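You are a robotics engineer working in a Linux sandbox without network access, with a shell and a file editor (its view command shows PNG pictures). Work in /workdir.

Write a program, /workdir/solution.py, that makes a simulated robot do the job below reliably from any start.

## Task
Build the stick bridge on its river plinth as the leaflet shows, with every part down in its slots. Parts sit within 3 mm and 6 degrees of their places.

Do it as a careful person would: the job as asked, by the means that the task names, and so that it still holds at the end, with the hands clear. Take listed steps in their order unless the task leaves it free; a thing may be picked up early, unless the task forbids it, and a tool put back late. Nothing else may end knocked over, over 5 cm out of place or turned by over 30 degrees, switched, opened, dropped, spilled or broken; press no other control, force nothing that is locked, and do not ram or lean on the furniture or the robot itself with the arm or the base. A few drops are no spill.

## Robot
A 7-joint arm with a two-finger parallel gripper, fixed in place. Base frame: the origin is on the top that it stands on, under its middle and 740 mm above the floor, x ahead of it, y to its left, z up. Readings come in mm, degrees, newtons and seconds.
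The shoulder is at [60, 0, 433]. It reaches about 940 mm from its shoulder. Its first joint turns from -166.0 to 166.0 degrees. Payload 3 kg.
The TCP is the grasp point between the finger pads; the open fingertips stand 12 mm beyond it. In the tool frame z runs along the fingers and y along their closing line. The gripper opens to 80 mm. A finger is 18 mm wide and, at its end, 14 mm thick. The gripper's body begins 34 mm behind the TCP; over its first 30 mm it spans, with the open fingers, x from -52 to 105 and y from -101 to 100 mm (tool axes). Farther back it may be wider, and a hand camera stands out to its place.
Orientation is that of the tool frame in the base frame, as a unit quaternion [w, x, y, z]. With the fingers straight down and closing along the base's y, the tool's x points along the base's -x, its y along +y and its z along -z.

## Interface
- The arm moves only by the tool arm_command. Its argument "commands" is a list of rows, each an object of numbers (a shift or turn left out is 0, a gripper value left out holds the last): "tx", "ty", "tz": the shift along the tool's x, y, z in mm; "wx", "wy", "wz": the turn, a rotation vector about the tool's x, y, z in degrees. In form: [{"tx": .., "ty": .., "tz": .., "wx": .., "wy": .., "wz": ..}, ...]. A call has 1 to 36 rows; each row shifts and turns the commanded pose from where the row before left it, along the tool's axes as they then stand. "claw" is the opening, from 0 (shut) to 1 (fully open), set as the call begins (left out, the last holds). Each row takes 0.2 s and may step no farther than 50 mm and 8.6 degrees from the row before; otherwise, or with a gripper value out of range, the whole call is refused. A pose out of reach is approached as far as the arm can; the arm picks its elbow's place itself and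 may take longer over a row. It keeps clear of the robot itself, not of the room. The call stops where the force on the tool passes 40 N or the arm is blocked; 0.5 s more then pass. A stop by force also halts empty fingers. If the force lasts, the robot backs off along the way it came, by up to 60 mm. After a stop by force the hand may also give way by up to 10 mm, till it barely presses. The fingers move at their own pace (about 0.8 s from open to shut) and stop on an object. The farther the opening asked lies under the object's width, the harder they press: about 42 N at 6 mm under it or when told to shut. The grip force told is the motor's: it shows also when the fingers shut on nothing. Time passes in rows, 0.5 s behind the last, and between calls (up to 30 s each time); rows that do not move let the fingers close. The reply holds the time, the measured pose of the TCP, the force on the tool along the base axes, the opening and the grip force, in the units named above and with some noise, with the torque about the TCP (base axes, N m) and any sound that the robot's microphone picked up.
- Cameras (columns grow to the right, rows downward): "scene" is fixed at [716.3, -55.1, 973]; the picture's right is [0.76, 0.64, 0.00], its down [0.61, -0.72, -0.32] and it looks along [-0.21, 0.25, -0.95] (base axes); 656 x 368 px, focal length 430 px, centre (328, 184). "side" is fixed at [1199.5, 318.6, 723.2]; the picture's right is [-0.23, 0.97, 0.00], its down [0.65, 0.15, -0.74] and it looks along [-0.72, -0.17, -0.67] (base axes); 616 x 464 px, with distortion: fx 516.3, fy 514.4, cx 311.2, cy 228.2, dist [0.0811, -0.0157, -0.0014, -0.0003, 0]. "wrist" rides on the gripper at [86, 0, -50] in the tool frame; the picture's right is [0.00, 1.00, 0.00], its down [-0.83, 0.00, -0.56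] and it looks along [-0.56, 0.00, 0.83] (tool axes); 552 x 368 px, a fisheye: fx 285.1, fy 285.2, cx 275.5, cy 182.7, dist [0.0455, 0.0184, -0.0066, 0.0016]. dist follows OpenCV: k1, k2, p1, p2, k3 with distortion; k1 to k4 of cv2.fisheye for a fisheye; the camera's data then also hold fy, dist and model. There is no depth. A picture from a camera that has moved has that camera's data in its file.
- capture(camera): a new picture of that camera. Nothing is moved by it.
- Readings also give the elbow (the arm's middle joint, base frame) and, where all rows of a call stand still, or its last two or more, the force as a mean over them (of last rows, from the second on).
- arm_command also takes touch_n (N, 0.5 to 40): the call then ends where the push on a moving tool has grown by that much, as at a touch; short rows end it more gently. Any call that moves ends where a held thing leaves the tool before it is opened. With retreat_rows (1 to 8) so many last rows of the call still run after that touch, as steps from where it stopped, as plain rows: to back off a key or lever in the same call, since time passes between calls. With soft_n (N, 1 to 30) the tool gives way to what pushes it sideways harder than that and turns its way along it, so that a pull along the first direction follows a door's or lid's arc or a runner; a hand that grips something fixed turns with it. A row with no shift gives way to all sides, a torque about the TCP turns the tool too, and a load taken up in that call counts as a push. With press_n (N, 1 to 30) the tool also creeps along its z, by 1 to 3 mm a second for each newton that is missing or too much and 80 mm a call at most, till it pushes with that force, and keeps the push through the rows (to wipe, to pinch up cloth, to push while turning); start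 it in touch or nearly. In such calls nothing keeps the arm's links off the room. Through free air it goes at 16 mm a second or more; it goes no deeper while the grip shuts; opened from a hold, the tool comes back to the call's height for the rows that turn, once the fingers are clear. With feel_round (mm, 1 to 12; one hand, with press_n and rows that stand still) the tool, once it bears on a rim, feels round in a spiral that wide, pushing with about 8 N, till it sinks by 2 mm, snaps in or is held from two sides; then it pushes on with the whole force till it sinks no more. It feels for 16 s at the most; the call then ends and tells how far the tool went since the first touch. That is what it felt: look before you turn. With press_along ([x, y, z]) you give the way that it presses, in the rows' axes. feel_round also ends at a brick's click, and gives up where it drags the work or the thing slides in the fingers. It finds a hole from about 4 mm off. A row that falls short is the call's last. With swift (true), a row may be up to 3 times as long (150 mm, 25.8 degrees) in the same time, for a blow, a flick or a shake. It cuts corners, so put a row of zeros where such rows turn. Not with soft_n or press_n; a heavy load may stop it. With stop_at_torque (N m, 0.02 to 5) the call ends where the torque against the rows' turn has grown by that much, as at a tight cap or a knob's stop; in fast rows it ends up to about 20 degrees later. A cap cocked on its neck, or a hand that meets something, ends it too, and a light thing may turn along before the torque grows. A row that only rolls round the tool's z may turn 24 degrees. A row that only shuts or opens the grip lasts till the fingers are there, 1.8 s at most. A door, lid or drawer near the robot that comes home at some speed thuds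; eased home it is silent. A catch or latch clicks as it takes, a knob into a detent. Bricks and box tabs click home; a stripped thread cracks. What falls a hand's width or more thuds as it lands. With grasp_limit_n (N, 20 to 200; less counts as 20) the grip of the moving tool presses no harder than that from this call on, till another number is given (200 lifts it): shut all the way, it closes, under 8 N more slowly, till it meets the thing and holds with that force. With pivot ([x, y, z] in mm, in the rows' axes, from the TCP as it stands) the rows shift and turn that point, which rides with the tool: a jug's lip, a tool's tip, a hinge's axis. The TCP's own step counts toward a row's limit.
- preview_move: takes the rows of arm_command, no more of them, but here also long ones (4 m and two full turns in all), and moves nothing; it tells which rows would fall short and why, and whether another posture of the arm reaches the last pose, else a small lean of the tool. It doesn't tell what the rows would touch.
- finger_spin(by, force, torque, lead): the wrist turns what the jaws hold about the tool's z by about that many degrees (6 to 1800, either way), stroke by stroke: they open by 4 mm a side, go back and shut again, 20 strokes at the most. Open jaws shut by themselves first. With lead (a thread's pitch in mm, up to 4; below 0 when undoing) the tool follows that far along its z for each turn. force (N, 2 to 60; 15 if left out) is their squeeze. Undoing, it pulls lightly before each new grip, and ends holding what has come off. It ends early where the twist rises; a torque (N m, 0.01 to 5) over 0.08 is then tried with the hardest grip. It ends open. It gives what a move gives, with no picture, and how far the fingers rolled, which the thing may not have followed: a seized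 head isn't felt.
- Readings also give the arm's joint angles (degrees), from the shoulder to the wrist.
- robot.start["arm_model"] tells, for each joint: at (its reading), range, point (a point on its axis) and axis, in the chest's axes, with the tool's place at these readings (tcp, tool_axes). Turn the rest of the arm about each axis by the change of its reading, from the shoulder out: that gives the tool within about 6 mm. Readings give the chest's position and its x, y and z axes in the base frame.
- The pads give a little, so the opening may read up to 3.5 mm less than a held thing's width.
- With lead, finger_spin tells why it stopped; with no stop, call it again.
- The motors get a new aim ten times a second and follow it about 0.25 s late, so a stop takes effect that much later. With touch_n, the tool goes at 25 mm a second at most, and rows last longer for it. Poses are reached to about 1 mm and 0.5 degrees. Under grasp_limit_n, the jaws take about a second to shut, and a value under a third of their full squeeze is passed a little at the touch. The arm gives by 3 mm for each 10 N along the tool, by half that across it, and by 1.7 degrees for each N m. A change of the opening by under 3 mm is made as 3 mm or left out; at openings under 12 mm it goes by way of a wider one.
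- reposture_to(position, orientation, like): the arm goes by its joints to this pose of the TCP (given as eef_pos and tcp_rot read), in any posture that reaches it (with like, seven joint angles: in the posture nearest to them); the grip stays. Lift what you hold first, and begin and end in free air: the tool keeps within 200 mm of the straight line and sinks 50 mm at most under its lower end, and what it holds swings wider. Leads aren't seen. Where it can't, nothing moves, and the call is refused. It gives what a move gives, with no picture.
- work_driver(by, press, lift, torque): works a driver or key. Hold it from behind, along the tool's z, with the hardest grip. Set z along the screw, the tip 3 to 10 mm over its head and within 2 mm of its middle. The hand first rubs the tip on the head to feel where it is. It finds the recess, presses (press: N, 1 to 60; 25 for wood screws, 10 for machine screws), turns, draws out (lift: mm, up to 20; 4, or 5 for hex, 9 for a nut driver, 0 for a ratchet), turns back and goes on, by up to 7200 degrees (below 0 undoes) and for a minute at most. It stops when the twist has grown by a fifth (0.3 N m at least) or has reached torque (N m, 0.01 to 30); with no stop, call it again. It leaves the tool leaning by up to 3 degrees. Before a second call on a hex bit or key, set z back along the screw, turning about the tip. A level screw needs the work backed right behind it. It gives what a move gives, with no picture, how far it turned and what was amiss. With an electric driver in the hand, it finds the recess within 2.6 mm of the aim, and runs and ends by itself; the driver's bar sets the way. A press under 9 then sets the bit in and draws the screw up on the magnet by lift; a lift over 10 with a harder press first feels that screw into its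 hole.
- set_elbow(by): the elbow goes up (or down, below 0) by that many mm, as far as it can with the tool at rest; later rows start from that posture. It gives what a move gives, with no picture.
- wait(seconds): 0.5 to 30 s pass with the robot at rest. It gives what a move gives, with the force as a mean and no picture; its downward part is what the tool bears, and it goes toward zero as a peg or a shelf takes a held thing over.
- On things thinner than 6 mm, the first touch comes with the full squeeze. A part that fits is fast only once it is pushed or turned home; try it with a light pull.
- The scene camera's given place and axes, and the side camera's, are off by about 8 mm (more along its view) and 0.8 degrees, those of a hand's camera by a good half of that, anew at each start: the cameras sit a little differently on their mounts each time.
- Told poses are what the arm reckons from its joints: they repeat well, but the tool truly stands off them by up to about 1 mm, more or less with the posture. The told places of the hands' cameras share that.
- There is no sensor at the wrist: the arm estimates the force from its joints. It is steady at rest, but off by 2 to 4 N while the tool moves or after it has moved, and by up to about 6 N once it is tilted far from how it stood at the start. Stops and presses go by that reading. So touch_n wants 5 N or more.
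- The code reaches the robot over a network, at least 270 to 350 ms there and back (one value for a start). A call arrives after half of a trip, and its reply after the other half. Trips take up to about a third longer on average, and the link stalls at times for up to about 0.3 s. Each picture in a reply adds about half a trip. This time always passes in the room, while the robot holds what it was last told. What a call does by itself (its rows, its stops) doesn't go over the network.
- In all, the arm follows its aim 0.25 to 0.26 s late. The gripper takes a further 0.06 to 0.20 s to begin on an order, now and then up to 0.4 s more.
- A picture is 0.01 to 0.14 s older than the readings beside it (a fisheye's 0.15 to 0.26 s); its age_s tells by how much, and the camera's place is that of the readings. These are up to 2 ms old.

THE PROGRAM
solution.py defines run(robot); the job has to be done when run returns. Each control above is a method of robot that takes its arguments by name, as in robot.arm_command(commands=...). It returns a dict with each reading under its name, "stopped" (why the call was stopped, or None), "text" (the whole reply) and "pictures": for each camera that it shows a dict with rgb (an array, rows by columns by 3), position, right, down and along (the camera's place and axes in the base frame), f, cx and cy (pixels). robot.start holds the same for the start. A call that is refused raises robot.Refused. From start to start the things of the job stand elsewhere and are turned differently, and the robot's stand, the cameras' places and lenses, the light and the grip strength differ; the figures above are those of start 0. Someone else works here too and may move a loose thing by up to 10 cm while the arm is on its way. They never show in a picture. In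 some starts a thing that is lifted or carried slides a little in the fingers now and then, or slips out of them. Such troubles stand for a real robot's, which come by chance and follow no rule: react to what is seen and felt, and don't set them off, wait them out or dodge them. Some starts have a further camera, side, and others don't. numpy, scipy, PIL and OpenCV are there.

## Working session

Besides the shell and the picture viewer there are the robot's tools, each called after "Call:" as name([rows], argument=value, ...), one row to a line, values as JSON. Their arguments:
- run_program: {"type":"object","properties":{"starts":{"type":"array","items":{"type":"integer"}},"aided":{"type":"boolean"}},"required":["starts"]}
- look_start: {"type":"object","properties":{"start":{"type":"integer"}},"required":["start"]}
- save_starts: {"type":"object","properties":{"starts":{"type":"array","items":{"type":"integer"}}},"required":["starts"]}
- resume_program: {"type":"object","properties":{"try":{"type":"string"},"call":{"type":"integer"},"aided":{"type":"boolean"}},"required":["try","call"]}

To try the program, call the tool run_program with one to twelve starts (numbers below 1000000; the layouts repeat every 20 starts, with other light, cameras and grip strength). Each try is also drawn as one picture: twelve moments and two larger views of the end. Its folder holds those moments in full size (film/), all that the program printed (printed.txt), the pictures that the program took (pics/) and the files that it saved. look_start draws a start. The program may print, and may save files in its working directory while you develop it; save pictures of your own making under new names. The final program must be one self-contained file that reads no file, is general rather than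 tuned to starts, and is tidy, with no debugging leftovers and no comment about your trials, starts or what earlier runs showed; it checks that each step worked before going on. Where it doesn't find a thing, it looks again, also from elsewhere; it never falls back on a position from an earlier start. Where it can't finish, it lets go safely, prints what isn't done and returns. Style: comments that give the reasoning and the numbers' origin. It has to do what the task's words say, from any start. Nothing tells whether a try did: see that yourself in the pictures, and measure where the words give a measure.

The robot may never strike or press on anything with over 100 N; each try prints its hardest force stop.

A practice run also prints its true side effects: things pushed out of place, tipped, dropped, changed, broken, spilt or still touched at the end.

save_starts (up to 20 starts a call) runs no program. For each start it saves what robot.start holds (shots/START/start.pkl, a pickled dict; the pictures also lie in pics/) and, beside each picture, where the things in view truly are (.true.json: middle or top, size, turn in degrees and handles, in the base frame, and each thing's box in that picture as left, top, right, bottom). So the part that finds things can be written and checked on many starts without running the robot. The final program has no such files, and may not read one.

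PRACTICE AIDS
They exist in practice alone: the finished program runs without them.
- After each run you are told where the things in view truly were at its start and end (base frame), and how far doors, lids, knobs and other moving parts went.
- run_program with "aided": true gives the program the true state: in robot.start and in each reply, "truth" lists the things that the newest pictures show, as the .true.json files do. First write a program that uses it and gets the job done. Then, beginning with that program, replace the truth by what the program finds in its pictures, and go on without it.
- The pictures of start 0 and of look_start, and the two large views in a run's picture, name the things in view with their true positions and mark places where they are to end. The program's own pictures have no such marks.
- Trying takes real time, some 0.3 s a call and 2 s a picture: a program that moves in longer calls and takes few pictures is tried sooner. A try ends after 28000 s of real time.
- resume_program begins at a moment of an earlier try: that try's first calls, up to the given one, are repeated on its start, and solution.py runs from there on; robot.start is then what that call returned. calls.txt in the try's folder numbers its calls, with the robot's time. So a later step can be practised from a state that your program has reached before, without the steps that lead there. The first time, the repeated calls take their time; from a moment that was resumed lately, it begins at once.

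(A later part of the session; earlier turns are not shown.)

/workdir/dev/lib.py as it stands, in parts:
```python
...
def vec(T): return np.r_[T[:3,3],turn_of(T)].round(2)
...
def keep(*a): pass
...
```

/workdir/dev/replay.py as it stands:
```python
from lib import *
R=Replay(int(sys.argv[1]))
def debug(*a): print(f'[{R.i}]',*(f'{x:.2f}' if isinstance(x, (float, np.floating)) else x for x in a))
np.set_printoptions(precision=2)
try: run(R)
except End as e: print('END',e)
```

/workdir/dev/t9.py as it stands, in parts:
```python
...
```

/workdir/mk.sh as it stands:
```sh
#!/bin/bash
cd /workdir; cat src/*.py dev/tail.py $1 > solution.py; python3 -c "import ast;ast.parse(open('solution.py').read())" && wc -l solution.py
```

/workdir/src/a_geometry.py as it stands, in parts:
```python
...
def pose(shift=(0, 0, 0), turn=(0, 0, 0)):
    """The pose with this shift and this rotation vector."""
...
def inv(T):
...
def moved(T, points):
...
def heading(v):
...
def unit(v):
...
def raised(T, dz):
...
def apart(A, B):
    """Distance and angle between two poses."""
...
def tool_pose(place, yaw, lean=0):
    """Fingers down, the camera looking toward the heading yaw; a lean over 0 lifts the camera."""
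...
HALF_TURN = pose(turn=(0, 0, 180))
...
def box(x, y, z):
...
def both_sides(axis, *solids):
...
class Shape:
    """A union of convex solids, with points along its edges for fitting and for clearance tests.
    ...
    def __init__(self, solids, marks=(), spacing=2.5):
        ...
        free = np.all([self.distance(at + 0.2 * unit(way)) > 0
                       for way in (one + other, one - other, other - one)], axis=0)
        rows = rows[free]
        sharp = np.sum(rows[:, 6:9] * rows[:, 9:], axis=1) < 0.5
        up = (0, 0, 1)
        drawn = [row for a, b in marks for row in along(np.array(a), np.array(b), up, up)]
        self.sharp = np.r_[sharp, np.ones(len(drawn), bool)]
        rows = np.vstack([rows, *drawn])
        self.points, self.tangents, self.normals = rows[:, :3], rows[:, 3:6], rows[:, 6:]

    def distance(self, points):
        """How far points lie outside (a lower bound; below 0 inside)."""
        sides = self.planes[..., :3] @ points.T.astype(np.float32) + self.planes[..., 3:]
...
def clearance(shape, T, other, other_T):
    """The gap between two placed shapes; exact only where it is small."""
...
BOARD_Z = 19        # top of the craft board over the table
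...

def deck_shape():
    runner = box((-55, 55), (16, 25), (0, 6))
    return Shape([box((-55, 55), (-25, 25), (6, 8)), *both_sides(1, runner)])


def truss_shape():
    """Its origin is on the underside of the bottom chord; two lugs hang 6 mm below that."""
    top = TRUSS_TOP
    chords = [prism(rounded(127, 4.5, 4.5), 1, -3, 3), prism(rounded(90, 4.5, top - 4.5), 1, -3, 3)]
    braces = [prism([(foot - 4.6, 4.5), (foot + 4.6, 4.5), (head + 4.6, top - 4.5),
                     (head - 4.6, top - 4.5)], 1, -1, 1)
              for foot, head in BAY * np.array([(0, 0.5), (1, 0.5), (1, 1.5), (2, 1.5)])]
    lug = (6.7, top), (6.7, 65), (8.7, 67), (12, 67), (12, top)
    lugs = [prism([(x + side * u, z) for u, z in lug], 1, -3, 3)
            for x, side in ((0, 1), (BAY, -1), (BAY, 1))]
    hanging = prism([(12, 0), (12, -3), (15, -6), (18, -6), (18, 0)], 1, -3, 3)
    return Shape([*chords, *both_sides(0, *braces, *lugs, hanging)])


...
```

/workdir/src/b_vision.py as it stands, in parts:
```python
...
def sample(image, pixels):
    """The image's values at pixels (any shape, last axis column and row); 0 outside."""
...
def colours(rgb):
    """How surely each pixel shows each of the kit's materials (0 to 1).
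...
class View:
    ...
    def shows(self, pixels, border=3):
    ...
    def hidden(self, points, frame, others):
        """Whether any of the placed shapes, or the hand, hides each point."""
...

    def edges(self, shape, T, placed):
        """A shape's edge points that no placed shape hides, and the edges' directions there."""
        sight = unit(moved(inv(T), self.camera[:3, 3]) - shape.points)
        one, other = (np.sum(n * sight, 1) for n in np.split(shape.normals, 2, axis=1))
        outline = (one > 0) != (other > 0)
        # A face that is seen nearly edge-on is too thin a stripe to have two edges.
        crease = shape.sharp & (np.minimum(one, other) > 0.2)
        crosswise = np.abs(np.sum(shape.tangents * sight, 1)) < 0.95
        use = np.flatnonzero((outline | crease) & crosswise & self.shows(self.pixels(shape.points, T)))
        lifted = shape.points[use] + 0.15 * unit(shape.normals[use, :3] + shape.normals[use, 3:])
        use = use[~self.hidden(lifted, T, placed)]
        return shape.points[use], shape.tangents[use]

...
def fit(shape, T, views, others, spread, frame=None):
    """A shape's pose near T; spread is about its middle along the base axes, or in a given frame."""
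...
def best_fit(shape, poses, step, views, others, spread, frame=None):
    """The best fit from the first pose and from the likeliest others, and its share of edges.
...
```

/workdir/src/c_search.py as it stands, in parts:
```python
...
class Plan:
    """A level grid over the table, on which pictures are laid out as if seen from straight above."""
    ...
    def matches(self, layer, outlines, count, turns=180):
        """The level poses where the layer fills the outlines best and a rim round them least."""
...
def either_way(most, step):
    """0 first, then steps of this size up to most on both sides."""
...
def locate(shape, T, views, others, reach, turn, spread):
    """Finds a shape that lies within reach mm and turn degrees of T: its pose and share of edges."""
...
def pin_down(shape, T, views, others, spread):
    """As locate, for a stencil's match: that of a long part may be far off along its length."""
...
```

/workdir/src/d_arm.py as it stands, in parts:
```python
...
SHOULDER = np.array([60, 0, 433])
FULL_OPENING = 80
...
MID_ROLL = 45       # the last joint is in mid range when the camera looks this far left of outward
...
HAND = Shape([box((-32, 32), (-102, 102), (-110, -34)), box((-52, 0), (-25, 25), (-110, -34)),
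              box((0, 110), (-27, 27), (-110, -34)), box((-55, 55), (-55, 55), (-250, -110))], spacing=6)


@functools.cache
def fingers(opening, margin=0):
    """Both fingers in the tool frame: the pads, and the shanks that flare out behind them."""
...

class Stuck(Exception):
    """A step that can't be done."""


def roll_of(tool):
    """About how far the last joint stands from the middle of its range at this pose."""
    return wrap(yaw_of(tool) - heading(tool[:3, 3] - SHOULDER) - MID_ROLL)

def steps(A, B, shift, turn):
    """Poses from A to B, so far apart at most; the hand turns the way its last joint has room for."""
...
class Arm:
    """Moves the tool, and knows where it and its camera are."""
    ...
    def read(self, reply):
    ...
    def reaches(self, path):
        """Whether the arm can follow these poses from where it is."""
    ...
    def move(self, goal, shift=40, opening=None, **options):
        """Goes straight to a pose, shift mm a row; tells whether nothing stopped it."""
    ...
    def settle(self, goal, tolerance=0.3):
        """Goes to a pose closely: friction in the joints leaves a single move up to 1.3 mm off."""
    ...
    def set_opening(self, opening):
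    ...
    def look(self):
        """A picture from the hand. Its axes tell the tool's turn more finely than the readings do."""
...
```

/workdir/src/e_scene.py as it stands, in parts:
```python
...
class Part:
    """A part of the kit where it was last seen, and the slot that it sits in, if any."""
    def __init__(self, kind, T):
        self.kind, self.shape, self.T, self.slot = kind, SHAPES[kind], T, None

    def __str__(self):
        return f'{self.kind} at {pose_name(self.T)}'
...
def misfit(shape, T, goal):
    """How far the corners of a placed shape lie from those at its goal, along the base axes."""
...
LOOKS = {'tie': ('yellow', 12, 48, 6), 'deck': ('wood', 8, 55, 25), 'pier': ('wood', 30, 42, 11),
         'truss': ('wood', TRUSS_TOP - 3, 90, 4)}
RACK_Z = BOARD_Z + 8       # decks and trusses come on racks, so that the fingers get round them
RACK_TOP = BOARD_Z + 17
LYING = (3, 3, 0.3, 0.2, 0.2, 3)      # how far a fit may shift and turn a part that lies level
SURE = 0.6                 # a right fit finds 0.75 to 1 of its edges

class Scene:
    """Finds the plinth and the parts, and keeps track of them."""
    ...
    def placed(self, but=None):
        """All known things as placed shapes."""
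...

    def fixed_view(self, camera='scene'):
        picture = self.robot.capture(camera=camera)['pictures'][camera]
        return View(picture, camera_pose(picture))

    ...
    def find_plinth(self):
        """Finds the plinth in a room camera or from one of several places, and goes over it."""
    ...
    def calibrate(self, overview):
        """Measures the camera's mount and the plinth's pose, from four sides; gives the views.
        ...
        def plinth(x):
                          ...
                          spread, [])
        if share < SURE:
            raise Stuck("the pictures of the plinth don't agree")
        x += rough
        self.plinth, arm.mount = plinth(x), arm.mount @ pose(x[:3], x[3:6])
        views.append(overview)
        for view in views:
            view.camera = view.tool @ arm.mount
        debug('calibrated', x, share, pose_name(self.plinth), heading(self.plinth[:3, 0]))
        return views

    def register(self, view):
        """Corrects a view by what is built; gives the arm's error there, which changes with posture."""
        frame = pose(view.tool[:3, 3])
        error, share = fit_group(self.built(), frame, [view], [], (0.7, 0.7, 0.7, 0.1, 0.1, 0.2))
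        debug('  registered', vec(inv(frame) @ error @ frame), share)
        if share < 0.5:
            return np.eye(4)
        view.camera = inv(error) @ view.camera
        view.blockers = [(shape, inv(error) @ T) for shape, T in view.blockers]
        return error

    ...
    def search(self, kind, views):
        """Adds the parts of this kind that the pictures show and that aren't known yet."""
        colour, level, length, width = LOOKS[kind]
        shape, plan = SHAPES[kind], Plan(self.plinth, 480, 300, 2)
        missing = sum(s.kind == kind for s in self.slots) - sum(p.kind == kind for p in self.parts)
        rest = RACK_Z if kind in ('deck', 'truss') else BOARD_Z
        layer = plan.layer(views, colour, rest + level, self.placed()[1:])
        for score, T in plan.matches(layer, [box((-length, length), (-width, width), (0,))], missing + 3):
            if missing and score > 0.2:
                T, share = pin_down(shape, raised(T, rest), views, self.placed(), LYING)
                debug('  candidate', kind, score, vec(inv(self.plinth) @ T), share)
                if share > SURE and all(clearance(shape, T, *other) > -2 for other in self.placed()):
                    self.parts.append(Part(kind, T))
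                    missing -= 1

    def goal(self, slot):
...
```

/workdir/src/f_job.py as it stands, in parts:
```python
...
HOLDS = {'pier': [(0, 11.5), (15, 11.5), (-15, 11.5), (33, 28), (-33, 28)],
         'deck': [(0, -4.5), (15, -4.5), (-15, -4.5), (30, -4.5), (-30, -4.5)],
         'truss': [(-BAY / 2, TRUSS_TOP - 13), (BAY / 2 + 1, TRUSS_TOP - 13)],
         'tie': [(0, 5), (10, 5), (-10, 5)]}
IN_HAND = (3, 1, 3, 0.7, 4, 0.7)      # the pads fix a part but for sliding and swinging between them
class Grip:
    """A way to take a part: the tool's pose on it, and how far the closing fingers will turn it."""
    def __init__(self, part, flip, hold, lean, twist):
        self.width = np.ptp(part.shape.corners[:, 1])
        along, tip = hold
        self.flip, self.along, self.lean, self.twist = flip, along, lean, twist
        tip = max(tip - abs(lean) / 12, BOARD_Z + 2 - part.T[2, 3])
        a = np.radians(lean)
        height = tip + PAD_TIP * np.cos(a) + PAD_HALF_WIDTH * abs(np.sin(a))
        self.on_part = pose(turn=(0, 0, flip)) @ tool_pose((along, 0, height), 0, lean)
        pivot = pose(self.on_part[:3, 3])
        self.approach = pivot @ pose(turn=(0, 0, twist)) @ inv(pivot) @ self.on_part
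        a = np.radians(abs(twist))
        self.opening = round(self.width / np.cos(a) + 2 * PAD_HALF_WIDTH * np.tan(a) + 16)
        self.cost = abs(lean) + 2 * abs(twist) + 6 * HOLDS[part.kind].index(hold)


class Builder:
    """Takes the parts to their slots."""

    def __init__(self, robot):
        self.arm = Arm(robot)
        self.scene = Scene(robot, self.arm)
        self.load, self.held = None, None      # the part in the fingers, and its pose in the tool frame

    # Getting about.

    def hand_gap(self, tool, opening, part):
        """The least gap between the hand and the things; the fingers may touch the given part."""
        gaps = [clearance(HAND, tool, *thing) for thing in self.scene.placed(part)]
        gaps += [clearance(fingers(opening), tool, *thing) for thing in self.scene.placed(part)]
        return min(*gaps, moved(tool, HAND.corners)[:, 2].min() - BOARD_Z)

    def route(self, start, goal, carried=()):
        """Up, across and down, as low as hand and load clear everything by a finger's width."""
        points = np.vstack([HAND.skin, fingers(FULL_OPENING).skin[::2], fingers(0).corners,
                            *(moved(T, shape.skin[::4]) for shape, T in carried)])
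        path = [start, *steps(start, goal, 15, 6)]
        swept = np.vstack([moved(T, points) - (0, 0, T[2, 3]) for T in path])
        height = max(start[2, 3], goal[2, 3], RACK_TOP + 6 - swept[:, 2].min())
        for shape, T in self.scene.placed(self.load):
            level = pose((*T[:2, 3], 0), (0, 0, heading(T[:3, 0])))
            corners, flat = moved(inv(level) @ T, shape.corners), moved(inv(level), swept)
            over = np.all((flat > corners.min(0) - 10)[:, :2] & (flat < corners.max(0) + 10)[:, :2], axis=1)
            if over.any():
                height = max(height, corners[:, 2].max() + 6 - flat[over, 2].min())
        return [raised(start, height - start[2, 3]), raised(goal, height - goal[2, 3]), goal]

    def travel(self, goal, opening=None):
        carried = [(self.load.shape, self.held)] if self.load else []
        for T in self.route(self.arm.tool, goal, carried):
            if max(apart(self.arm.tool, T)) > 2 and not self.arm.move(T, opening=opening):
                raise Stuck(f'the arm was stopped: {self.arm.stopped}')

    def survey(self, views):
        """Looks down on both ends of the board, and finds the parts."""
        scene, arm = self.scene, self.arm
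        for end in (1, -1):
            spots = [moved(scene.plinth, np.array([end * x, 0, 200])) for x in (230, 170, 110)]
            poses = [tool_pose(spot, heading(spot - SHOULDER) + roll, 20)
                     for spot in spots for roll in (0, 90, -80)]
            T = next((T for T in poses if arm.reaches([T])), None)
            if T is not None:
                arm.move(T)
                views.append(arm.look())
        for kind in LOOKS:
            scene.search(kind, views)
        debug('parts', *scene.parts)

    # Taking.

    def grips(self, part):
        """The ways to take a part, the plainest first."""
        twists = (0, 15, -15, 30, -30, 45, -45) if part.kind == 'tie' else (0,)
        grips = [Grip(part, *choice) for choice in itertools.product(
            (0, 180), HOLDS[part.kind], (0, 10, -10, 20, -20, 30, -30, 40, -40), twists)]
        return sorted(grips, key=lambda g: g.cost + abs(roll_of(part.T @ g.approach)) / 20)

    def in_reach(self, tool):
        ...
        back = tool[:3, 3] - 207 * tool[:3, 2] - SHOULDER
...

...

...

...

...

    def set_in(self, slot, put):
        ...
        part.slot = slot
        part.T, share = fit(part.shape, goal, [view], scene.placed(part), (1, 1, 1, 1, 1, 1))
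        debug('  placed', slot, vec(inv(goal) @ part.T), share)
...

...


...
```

View /workdir/pics/a.png

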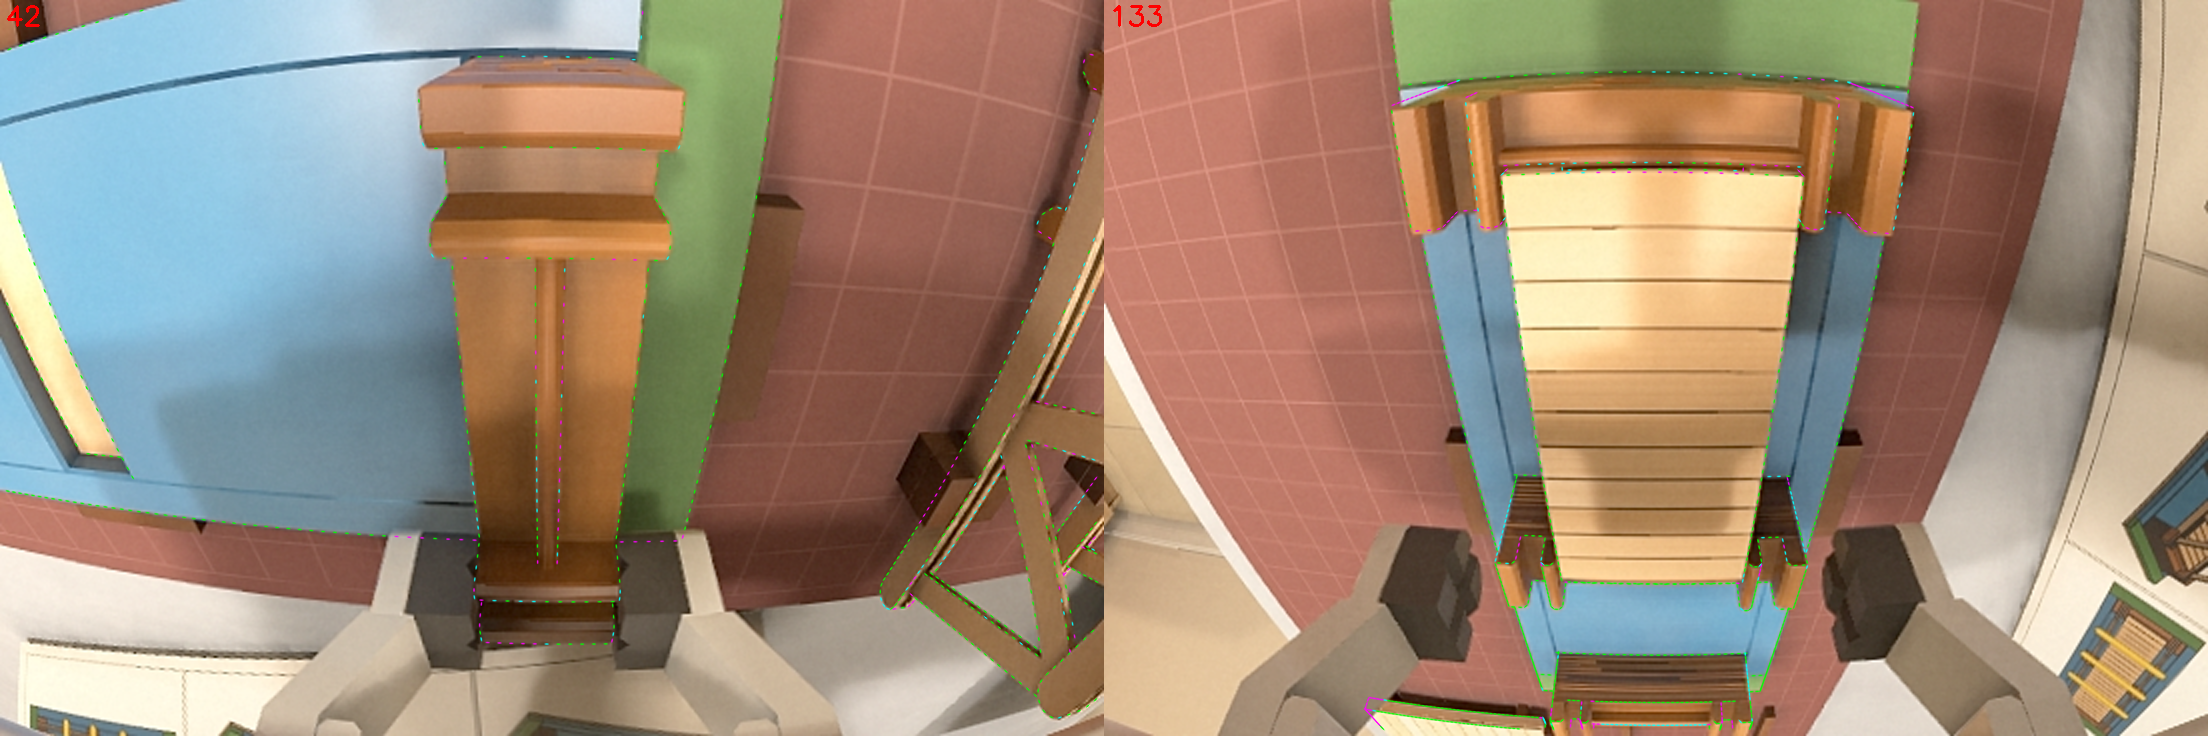

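```bash
cd /workdir && python3 - <<'E'
s=open('src/a_geometry.py').read()
old=s[s.index("def deck_shape"):s.index("def truss_shape")]
new='''def deck_shape():
    runner = box((-54.8, 54.8), (16, 25), (0, 6))
    joints = [((x, -6, 8.01), (x, 6, 8.01)) for x in range(-44, 45, 11)]     # between its ten planks
    return Shape([box((-54.8, 54.8), (-25, 25), (6, 8)), *both_sides(1, runner)], joints)


'''
s=s.replace(old,new)
open('src/a_geometry.py','w').write(s)
s=open('src/f_job.py').read()
s=s.replace("part.T, share = fit(part.shape, goal, [view], scene.placed(part), (1, 1, 1, 1, 1, 1))","part.T, share = fit(part.shape, goal, [view], scene.placed(part), (1, 1, 1, 2, 2, 1))")
open('src/f_job.py','w').write(s)
E
python3 dev/t9.py 8 | tail -3; python3 dev/replay.py 8 | grep -v candidate | head -3; ./mk.sh
```

```text
127 deck 50 vs kept 0.2 [(0.0, 0.74), (0.1, 0.73), (2.6, 0.65), (0.1, 0.74), (0.1, 0.73), (0.0, 0.75), (0.0, 0.73), (2.7, 0.65)] 0.14
130 deck 50 vs kept 0.2 [(0.1, 0.7), (0.1, 0.7), (0.1, 0.7), (0.0, 0.7), (0.1, 0.7), (0.1, 0.7), (0.0, 0.7), (0.1, 0.7)] 0.16
133 deck 62 vs kept 1.6 [(1.5, 0.7), (1.5, 0.7), (1.5, 0.7), (2.9, 0.71), (1.5, 0.7), (1.5, 0.7), (0.0, 0.77), (1.5, 0.7)] 0.13
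calibrated [ 0.33  5.42  4.42  0.12  0.33 -0.12 -2.74  5.39  0.74  0.02  0.03  0.33] 0.91 (520, -111, 20) 0.19
parts tie at (863, -156, 18) tie at (813, -90, 19) tie at (813, -221, 19) deck at (739, -83, 27) deck at (739, -228, 27) pier at (520, -241, 19) pier at (641, -241, 19) pier at (400, -241, 20) truss at (240, -152, 28) truss at (305, -152, 28)
TAKE pier at (400, -241, 20) for pier at (-114, 0, 4) of the plinth 0 33 0 0
1094 solution.py
```

Call:
run_program(starts=[18])

```text
start 18: the program ran to its end; ended at 103 s after 72 calls; force stops 0; side effects: none; picture: runs/009_start18/film.png
truly, at the start (base frame, mm): bridge pier middle [400.0, -241.0, 39.0], turned 90.0 degrees; bridge pier middle [520.0, -241.0, 39.0], turned 90.0 degrees; bridge pier middle [640.0, -241.0, 39.0], turned 90.0 degrees; road deck middle [738.0, -228.0, 31.0], turned 90.0 degrees; road deck middle [738.0, -84.0, 31.0], turned 90.0 degrees; side truss middle [305.0, -151.0, 57.0], turned 90.0 degrees; side truss middle [240.0, -151.0, 57.0], turned 90.0 degrees; cross tie middle [812.0, -221.0, 26.0], turned 0.0 degrees; cross tie middle [812.0, -91.0, 26.0], turned 0.0 degrees; cross tie middle [862.0, -156.0, 26.0], turned 0.0 degrees; stick bridge leaflet middle [506.0, 165.0, 133.0], turned 15.0 degrees; river plinth middle [520.0, -111.0, 25.0], turned 0.0 degrees; red craft board middle [520.0, -156.0, 18.0], turned 0.0 degrees
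truly, at the end (base frame, mm): bridge pier middle [406.0, -111.0, 43.0], turned 180.0 degrees; bridge pier middle [520.0, -111.0, 43.0], turned 180.0 degrees; bridge pier middle [586.0, -211.0, 39.0], turned 90.0 degrees; road deck middle [738.0, -228.0, 31.0], turned 90.0 degrees; road deck middle [738.0, -84.0, 31.0], turned 90.0 degrees; side truss middle [305.0, -151.0, 57.0], turned 90.0 degrees; side truss middle [240.0, -151.0, 57.0], turned 90.0 degrees; cross tie middle [812.0, -221.0, 26.0], turned 0.0 degrees; cross tie middle [812.0, -91.0, 26.0], turned 0.0 degrees; cross tie middle [862.0, -156.0, 26.0], turned 0.0 degrees; red craft board middle [520.0, -156.0, 18.0], turned 0.0 degrees; river plinth middle [520.0, -111.0, 25.0], turned 0.0 degrees; stick bridge leaflet middle [506.0, 165.0, 133.0], turned 15.0 degrees
2   -0.      0.02] 0.69
[17]   candidate pier 1.00 [   0.07 -130.24   -0.56   -0.2     0.1    -0.15] 0.73
[17]   candidate pier 0.99 [-119.9  -130.22   -0.61   -0.02   -0.09    0.17] 0.66
[17]   candidate truss 0.84 [-280.29  -40.62    7.89    0.19    0.29   90.  ] 0.64
[17]   candidate truss 0.75 [-215.26  -40.6     8.09    0.29   -0.04   89.95] 0.65
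[17] parts tie at (863, -156, 18) tie at (812, -91, 19) tie at (812, -221, 19) deck at (738, -84, 27) deck at (738, -228, 27) pier at (640, -242, 19) pier at (520, -241, 19) pier at (400, -241, 19) truss at (240, -152, 28) truss at (305, -152, 28)
[20] TAKE pier at (400, -241, 19) for pier at (-114, 0, 4) of the plinth 0 33 0 0
[23]   close look [ 0.09  0.34 -0.29 -0.03  0.08 -0.24] 0.83
[31]   gripped 21.50
[35]   registered [ 0.01 -0.15 -0.08  0.01 -0.03  0.01] 0.99
[35]   in hand [ 0.54  0.04 -0.5   0.3   0.15 -0.02] 0.84
[41]      ! arm_command stopped in row 1: the force on the tool changed by as much as was asked; the commanded pose now lies on the row's line, as far along as the tool got 
[41]   pushed to [-0.11 -0.37  0.15  0.06  0.03  0.07]
[42]   registered [ 0.37  0.16 -0.12  0.02 -0.02 -0.04] 0.99
[42]   in hand [-0.07  0.05 -0.07  0.12 -0.14 -0.05] 0.81
[42]   seat [-0.03 -0.12 -0.16] [ 0.08 -0.07 -0.  ]
[45]   registered [ 0.2  -0.46 -0.17 -0.01 -0.05 -0.01] 0.99
[45]   placed pier at (-114, 0, 4) of the plinth [ 0.24 -0.06 -0.26  0.1  -0.14 -0.02] 0.91
[47] TAKE pier at (520, -241, 19) for pier at (0, 0, 4) of the plinth 0 0 0 0
[50]   close look [ 0.29 -0.03  0.11  0.06 -0.37  0.06] 0.95
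[53]   gripped 21.50
[57]   registered [ 0.21 -0.23  0.05 -0.01 -0.01  0.02] 0.88
[57]   in hand [ 0.21  0.48 -0.55  0.05 -0.1  -0.25] 0.96
[63]      ! arm_command stopped in row 1: the force on the tool changed by as much as was asked; the commanded pose now lies on the row's line, as far along as the tool got 
[63]   pushed to [ 0.21 -0.78 -0.33 -0.04 -0.02  0.13]
[64]   registered [ 0.44 -0.53  0.18 -0.01 -0.01 -0.05] 0.88
[64]   in hand [-0.06  0.01  0.23 -0.07 -0.06 -0.04] 0.95
[64]   seat [ 0.38  0.09 -0.16] [0.67 0.21 0.08]
[67]   registered [ 0.1  -0.84  0.22 -0.02  0.01 -0.07] 0.77
[67]   placed pier at (0, 0, 4) of the plinth [ 0.56  0.15 -0.42 -0.2  -0.02  0.  ] 0.81
[68] TAKE pier at (640, -242, 19) for pier at (114, 0, 4) of the plinth 0 0 0 0
[71]   close look [-6.55  2.21  0.18  0.01 -0.1   0.24] 0.13
Not done: the pier at (640, -242, 19) is gone
calls 72 pictures 16 previews 8 t [102.7] cpu 14
```

```bash
cd /workdir; cat runs/009*/printed.txt | grep -v -e candidate -e registered -e 'as much as was' | cut -c1-130
```

```text
[11] calibrated [ 0.67  5.22  4.51  0.15  0.28 -0.08 -2.74  6.    0.65 -0.03  0.06  0.22] 0.91 (520, -111, 20) 0.10
[17] parts tie at (863, -156, 18) tie at (812, -91, 19) tie at (812, -221, 19) deck at (738, -84, 27) deck at (738, -228, 27) pier
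[20] TAKE pier at (400, -241, 19) for pier at (-114, 0, 4) of the plinth 0 33 0 0
[23]   close look [ 0.09  0.34 -0.29 -0.03  0.08 -0.24] 0.83
[31]   gripped 21.50
[35]   in hand [ 0.54  0.04 -0.5   0.3   0.15 -0.02] 0.84
[41]   pushed to [-0.11 -0.37  0.15  0.06  0.03  0.07]
[42]   in hand [-0.07  0.05 -0.07  0.12 -0.14 -0.05] 0.81
[42]   seat [-0.03 -0.12 -0.16] [ 0.08 -0.07 -0.  ]
[45]   placed pier at (-114, 0, 4) of the plinth [ 0.24 -0.06 -0.26  0.1  -0.14 -0.02] 0.91
[47] TAKE pier at (520, -241, 19) for pier at (0, 0, 4) of the plinth 0 0 0 0
[50]   close look [ 0.29 -0.03  0.11  0.06 -0.37  0.06] 0.95
[53]   gripped 21.50
[57]   in hand [ 0.21  0.48 -0.55  0.05 -0.1  -0.25] 0.96
[63]   pushed to [ 0.21 -0.78 -0.33 -0.04 -0.02  0.13]
[64]   in hand [-0.06  0.01  0.23 -0.07 -0.06 -0.04] 0.95
[64]   seat [ 0.38  0.09 -0.16] [0.67 0.21 0.08]
[67]   placed pier at (0, 0, 4) of the plinth [ 0.56  0.15 -0.42 -0.2  -0.02  0.  ] 0.81
[68] TAKE pier at (640, -242, 19) for pier at (114, 0, 4) of the plinth 0 0 0 0
[71]   close look [-6.55  2.21  0.18  0.01 -0.1   0.24] 0.13
Not done: the pier at (640, -242, 19) is gone
calls 72 pictures 16 previews 8 t [102.7] cpu 14
```

```bash
cd /workdir && python3 - <<'E'
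s=open('src/a_geometry.py').read()
s=s.replace("for x in range(-44, 45, 11)]     # between its ten planks","for x in range(-45, 46, 10)]     # between its planks")
s=s.replace('''        self.points, self.tangents, self.normals = rows[:, :3], rows[:, 3:6], rows[:, 6:]
''','''        self.points, self.tangents, self.normals = rows[:, :3], rows[:, 3:6], rows[:, 6:]
        scatter = np.random.default_rng(0).uniform(self.low, self.high, (2000, 3))
        self.inner = scatter[self.distance(scatter) < -0.9][:150]
''')
open('src/a_geometry.py','w').write(s)
s=open('src/b_vision.py').read()
s=s.replace('''    def edges(self, shape''','''    def filled(self, shape, T, colour, others):
        """For each of a shape's inner points that is in view, whether the picture has this colour."""
        pixels = self.pixels(shape.inner, T)
        return sample(self.colours[colour], pixels)[self.shows(pixels) & ~self.hidden(shape.inner, T, others)]

    def edges(self, shape''')
open('src/b_vision.py','w').write(s)

s=open('src/e_scene.py').read()
s=s.replace("SURE = 0.6                 # a right fit finds 0.75 to 1 of its edges","SURE = 0.5                 # a right fit finds 0.65 to 1 of its edges, a wrong one under 0.35")
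s=s.replace('''    def fixed_view(''','''    def loose(self):
        return [p for p in self.parts if not p.slot]

    def missing(self, kind):
        return sum(s.kind == kind for s in self.slots) - sum(p.kind == kind for p in self.parts)

    def headroom(self, points):
        """How far points lie over the slope behind the board that is left to the leaflet.

        The leaflet's foot is farther back than the board's edge, and it leans away at over 35 degrees.
        """
        _, y, z = moved(inv(self.plinth), points).T
        return z - np.clip((y - BOARD_BACK) / 0.7, -50, LEAFLET_TOP)

    def fixed_view(''')
s=s.replace("RACK_TOP = BOARD_Z + 17","RACK_TOP = BOARD_Z + 17\nBOARD_BACK, LEAFLET_TOP = 105, 265      # from the plinth's foot")
s=s.replace('''        debug('calibrated', x''','''        # The plinth's y is to point at the leaflet: that is the side with less board.
        plan = Plan(self.plinth, 300, 250, 5)
        if np.sum(plan.layer(views, 'board', BOARD_Z) * plan.y) > 0:
            self.plinth = self.plinth @ HALF_TURN
        debug('calibrated', x''')
s=s.replace('''        missing = sum(s.kind == kind for s in self.slots) - sum(p.kind == kind for p in self.parts)
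        rest = RACK_Z if kind in ('deck', 'truss') else BOARD_Z
        layer = plan.layer(views, colour, rest + level, self.placed()[1:])
        for score, T in plan.matches(layer, [box((-length, length), (-width, width), (0,))], missing + 3):
            if missing and score > 0.2:
                T, share = pin_down(shape, raised(T, rest), views, self.placed(), LYING)
                debug('  candidate', kind, score, vec(inv(self.plinth) @ T), share)
                if share > SURE and all(clearance(shape, T, *other) > -2 for other in self.placed()):
                    self.parts.append(Part(kind, T))
                    missing -= 1
''','''        for rest in (RACK_Z, BOARD_Z) if kind in ('deck', 'truss') else (BOARD_Z,):
            if not self.missing(kind):
                break
            layer = plan.layer(views, colour, rest + level, self.placed()[1:])
            outline = box((-length, length), (-width, width), (0,))
            for score, T in plan.matches(layer, [outline], self.missing(kind) + 3):
                if self.missing(kind) and score > 0.2:
                    T, share = pin_down(shape, raised(T, rest), views, self.placed(), LYING)
                    debug('  candidate', kind, score, vec(inv(self.plinth) @ T), share)
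                    if share > SURE and all(clearance(shape, T, *other) > -2 for other in self.placed()):
                        self.parts.append(Part(kind, T))

    def gone(self, view):
        """The loose parts that this picture should show, and doesn't."""
        seen = [(p, view.filled(p.shape, p.T, LOOKS[p.kind][0], self.placed(p))) for p in self.loose()]
        return [p for p, filled in seen if len(filled) > 40 and filled.mean() < 0.6]
''')
open('src/e_scene.py','w').write(s)

s=open('src/d_arm.py').read()
s=s.replace('''class Stuck(Exception):
    """A step that can't be done."""
''','''class Stuck(Exception):
    """A step that can't be done."""


class Retry(Exception):
    """A step that went wrong, but can be begun again."""
''')
s=s.replace('''@functools.cache''','''STAND = Shape([box((-205, 142), (-135, 218), (0, 100))], spacing=10)     # the plate under the arm


@functools.cache''').replace("spacing=6)\n\n\nSTAND","spacing=6)\nSTAND")
open('src/d_arm.py','w').write(s)

s=open('src/f_job.py').read()
head=s[:s.index("class Builder:")]
body='''class Builder:
    """Takes the parts to their slots."""

    def __init__(self, robot):
        self.arm = Arm(robot)
        self.scene = Scene(robot, self.arm)
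        self.load, self.held = None, None      # the part in the fingers, and its pose in the tool frame
        self.last_seen = []                    # where parts were that have since gone missing

    # Getting about.

    def hand_gap(self, tool, opening, part):
        """The least gap between the hand and the things; the fingers may touch the given part."""
        others, skin = [*self.scene.placed(part), (STAND, np.eye(4))], moved(tool, HAND.skin)
        return min(skin[:, 2].min() - BOARD_Z, self.scene.headroom(skin).min(),
                   *(clearance(shape, tool, *other) for shape in (HAND, fingers(opening)) for other in others))

    def route(self, start, goal, carried=()):
        """Up, across and down, as low as hand and load clear everything by a finger's width."""
        points = np.vstack([HAND.skin, fingers(FULL_OPENING).skin[::2], fingers(0).corners,
                            *(moved(T, shape.skin[::4]) for shape, T in carried)])
        swept = np.vstack([moved(T, points) - (0, 0, T[2, 3]) for T in [start, *steps(start, goal, 15, 6)]])
        height = max(start[2, 3], goal[2, 3], RACK_TOP + 8 - swept[:, 2].min(),
                     -self.scene.headroom(swept).min())
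        things = [(*thing, 10) for thing in [*self.scene.placed(self.load), (STAND, np.eye(4))]]
        # Someone may have moved a loose pier by 100 mm since it was last seen.
        things += [(p.shape, p.T, 110) for p in self.scene.loose() if p.kind == 'pier' and p is not self.load]
        for shape, T, margin in things:
            level = pose((*T[:2, 3], 0), (0, 0, heading(T[:3, 0])))
            corners, flat = moved(inv(level) @ T, shape.corners), moved(inv(level), swept)
            over = np.all(((flat > corners.min(0) - margin) & (flat < corners.max(0) + margin))[:, :2], axis=1)
            if over.any():
                height = max(height, corners[:, 2].max() + 8 - flat[over, 2].min())
        return [raised(start, height - start[2, 3]), raised(goal, height - goal[2, 3]), goal]

    def travel(self, goal, opening=None):
        carried = [(self.load.shape, self.held)] if self.load else []
        for T in self.route(self.arm.tool, goal, carried):
            if max(apart(self.arm.tool, T)) > 2:
                free = self.arm.move(T, opening=opening)
                self.check_load()
                if not free:
                    raise Retry(f'the arm was stopped: {self.arm.stopped}')

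    def look_down(self, place, count, height=170):
        """Pictures of a place from above, from up to so many sides."""
        arm, views, outward = self.arm, [], heading(place - SHOULDER)
        arm.move(raised(arm.tool, max(height - arm.tool[2, 3], 0)), opening=FULL_OPENING)
        # Where the arm can't stand over the place, it looks from nearer the plinth.
        spots = [place + (self.scene.plinth[:3, 3] - place) * share for share in (0, 0.25, 0.5)]
        first = roll_of(arm.tool)
        for roll in sorted((-120, 0, 120), key=lambda roll: abs(roll - first)):
            poses = (tool_pose((*spot[:2], height), outward + MID_ROLL + roll, 20) for spot in spots)
            T = next((T for T in poses if self.in_reach(T) and self.hand_gap(T, FULL_OPENING, None) > 10
                      and arm.reaches([T])), None)
            if T is not None and len(views) < count:
                self.travel(T)
                views.append(arm.look())
            if len(views) == count:
                break
        return views

    def find_parts(self, views=()):
        """Looks for the parts that are missing: where they were last, then all over the board."""
        scene, views = self.scene, list(views)
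        places = [(place, 2) for place in self.last_seen]
        places += [(moved(scene.plinth, np.array([x, -45, 0])), count)
                   for count in (1, 3) for x in (230, -230, 0)]
        for k, (place, count) in enumerate(places):
            if not any(map(scene.missing, LOOKS)):
                break
            views += self.look_down(place, count, 170 if self.last_seen else 200)
            if self.last_seen or k:
                for kind in LOOKS:
                    scene.search(kind, views)
        self.last_seen = []
        debug('parts', *scene.loose())

    def lose(self, parts, why):
        for part in parts:
            self.scene.parts.remove(part)
            self.last_seen.append(part.T[:3, 3])
        raise Retry(why)

    def check_load(self):
        if self.load and self.arm.opening < self.load.width - 3.6:      # the pads give up to 3.5 mm
            part, self.load = self.load, None
            part.T = self.arm.tool @ self.held
            self.lose([part], f'the {part} slipped out of the fingers')

    # Taking.

    def grips(self, part):
        """The ways to take a part that are clear of other things, the plainest first."""
        twists = (0, 15, -15, 30, -30, 45, -45) if part.kind == 'tie' else (0,)
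        grips = [Grip(part, *choice) for choice in itertools.product(
            (0, 180), HOLDS[part.kind], (0, 10, -10, 20, -20, 30, -30, 40, -40), twists)]
        for grip in sorted(grips, key=lambda g: g.cost + abs(roll_of(part.T @ g.approach)) / 20):
            take = part.T @ grip.approach
            if self.in_reach(take) and clearance(HAND, take, part.shape, part.T) > 3 \\
                    and self.hand_gap(take, grip.opening, part) > 2.5:
                yield grip

    def in_reach(self, tool):
        """A quick test before the arm is asked: the wrist's middle is within 719 mm of the shoulder."""
        back = tool[:3, 3] - 207 * tool[:3, 2] - SHOULDER
        aside = 88 * unit(back - (back @ tool[:3, 2]) * tool[:3, 2])
        return np.linalg.norm(back - aside) < 712 and abs(roll_of(tool)) < 160

    def plan(self, part, goals, most=np.inf):
        """A grip that costs less than most, and one of the goals that it can set the part down at."""
        for grip in self.grips(part):
            if grip.cost >= most:
                break
            take = part.T @ grip.approach
            for goal in sorted(goals, key=lambda T: abs(roll_of(T @ grip.on_part) - roll_of(take) / 2)):
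                put = goal @ grip.on_part
                if self.in_reach(put) and self.hand_gap(put, part.width + 12, part) > 2.5:
                    if self.arm.reaches([raised(take, 100), take, raised(take, 100), raised(put, 60), put]):
                        return grip, goal
                    if not self.arm.reaches([raised(take, 100), take]):
                        break
        return None

    def take(self, part, grip):
        """Looks at the part closely and grips it."""
        arm, scene = self.arm, self.scene
        self.travel(raised(part.T @ grip.approach, 45), grip.opening)
        view = arm.look()
        T, share = locate(part.shape, part.T, [view], scene.placed(part), 3, 2, LYING)
        debug('  close look', vec(inv(part.T) @ T), share)
        gone = {*scene.gone(view), *([part] if share < SURE else [])}
        if gone:
            self.lose(gone, 'moved: ' + ', '.join(map(str, gone)))
        part.T = T
        take = part.T @ grip.approach
        arm.move(raised(take, 16), 25)
        arm.move(take, touch_n=8)
        arm.settle(take, 0.7)
        if apart(arm.tool, take)[0] < 2.5:
            arm.set_opening(0)
        debug('  gripped', arm.opening, vec(inv(take) @ arm.tool))
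        if not part.width - 3.6 < arm.opening < part.width + 1.5:
            arm.set_opening(grip.opening)
            self.lose([part], f'the fingers missed the {part}')
        self.load = part
        self.held = inv(grip.on_part) if grip.twist else inv(arm.tool) @ part.T

    # Setting in.

    def see_load(self):
        """Measures the part in the fingers against what is built; gives the arm's error."""
        self.check_load()
        view, part, scene = self.arm.look(), self.load, self.scene
        error = scene.register(view, [(part.shape, view.tool @ self.held)])
        tool, others = inv(error) @ view.tool, scene.placed(part)
        slides = [tool @ pose((x, 0, z), (0, a, 0)) @ self.held for x, z, a in itertools.product(
            either_way(6, 1.5), either_way(6, 1.5), either_way(9, 1.5))]
        part.T, share = best_fit(part.shape, slides, 1.5, [view], others, IN_HAND, tool)
        debug('  in hand', vec(inv(tool) @ part.T @ inv(self.held)), share)
        keep(view, scene.placed())
        self.held = inv(tool) @ part.T
        return error

    def lower(self, goal, depth):
        """Lowers the load onto a goal that takes it depth mm deep; tells whether it got there."""
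        arm, part = self.arm, self.load
        self.travel(raised(goal @ inv(self.held), depth + 10))
        for _ in range(4):
            for _ in range(3):
                put = self.see_load() @ goal @ inv(self.held)
                miss, tilt = apart(arm.tool, raised(put, depth + 10))
                if miss < 3 and tilt < 1.5:
                    break
                arm.move(raised(put, depth + 10))
            arm.settle(raised(put, depth + 1.5))
            self.check_load()
            arm.move(raised(put, -2), touch_n=7)
            debug('  pushed to', vec(inv(put) @ arm.tool))
            self.see_load()
            off = misfit(part.shape, part.T, goal)
            debug('  seat', off.min(0), off.max(0))
            if off[:, 2].max() < 2:
                return True
            arm.move(raised(put, depth + 10), 10)
        return False

    def let_go(self):
        """Opens a little, lifts the hand off, and measures where the part is then."""
        arm, scene, part = self.arm, self.scene, self.load
        arm.set_opening(part.width + 12)
        self.load = None
        arm.move(raised(arm.tool, 45), 20)
        view = arm.look()
        scene.register(view, [(part.shape, part.T)])
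        part.T, share = fit(part.shape, part.T, [view], scene.placed(part), (1, 1, 1, 2, 2, 1))
        keep(view, scene.placed())
        return share

    def fill(self, slot):
        scene, goal = self.scene, self.scene.goal(slot)
        best = None
        for most in (1, 15, 45, np.inf):
            for part in sorted(scene.loose(), key=lambda p: apart(p.T, goal)[0]):
                if part.kind == slot.kind and not best:
                    plan = self.plan(part, [goal, goal @ HALF_TURN], most)
                    best = plan and (part, *plan)
        if not best:
            raise Stuck(f'no part for the {slot}')
        part, grip, goal = best
        debug('TAKE', part, 'for', slot, grip.flip, grip.along, grip.lean, grip.twist)
        self.take(part, grip)
        if not self.lower(goal, slot.depth):
            raise Stuck(f"the {slot} doesn't go in")
        share = self.let_go()
        debug('  placed', slot, vec(inv(goal) @ part.T), share)
        part.slot, slot.part = slot, part

    def build(self):
        scene = self.scene
        self.find_parts(scene.calibrate(scene.find_plinth()))
        for slot in scene.slots:
            for _ in range(5):
                try:
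                    self.find_parts() if self.last_seen else None
                    self.fill(slot)
                    break
                except Retry as why:
                    debug('RETRY', why)
                    if self.load:
                        raise Stuck(why)
            else:
                raise Stuck(f'the {slot} failed again and again')


def run(robot):
    builder = Builder(robot)
    try:
        builder.build()
    except Stuck as why:
        print('Not done:', why)
    builder.arm.move(raised(builder.arm.tool, 100))
'''
head=head.replace("        self.width = np.ptp(part.shape.corners[:, 1])\n","").replace("self.width / np.cos","part.width / np.cos")
open('src/f_job.py','w').write(head+body)
s=open('src/e_scene.py').read()
s=s.replace('''SHAPES[kind], T, None
''','''SHAPES[kind], T, None
        self.width = round(np.ptp(self.shape.corners[:, 1]))
''')
s=s.replace("def register(self, view):","def register(self, view, others):").replace("frame, [view], [], (0.7","frame, [view], others, (0.7")
open('src/e_scene.py','w').write(s)
E
python3 dev/t9.py 8 | tail -3; python3 dev/replay.py 9 | head -14; ./mk.sh
```

```text
127 deck 50 vs kept 0.1 [(0.1, 0.94), (0.5, 0.79), (0.0, 0.94), (0.1, 0.94), (0.1, 0.93), (0.0, 0.94), (0.0, 0.94), (0.0, 0.94)] 0.16
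130 deck 50 vs kept 1.0 [(0.2, 0.87), (0.8, 0.84), (0.2, 0.84), (0.0, 0.88), (0.8, 0.84), (0.8, 0.84), (0.0, 0.88), (0.2, 0.87)] 0.19
133 deck 62 vs kept 0.9 [(0.1, 0.9), (0.0, 0.9), (0.0, 0.9), (0.0, 0.9), (0.0, 0.9), (0.1, 0.9), (0.0, 0.9), (0.0, 0.9)] 0.18
calibrated [ 0.67  5.22  4.51  0.15  0.28 -0.08 -2.74  6.    0.65 -0.03  0.06  0.22] 0.91 (520, -111, 20) 0.10
END call 12: arm_command but log has preview_move
1195 solution.py
```

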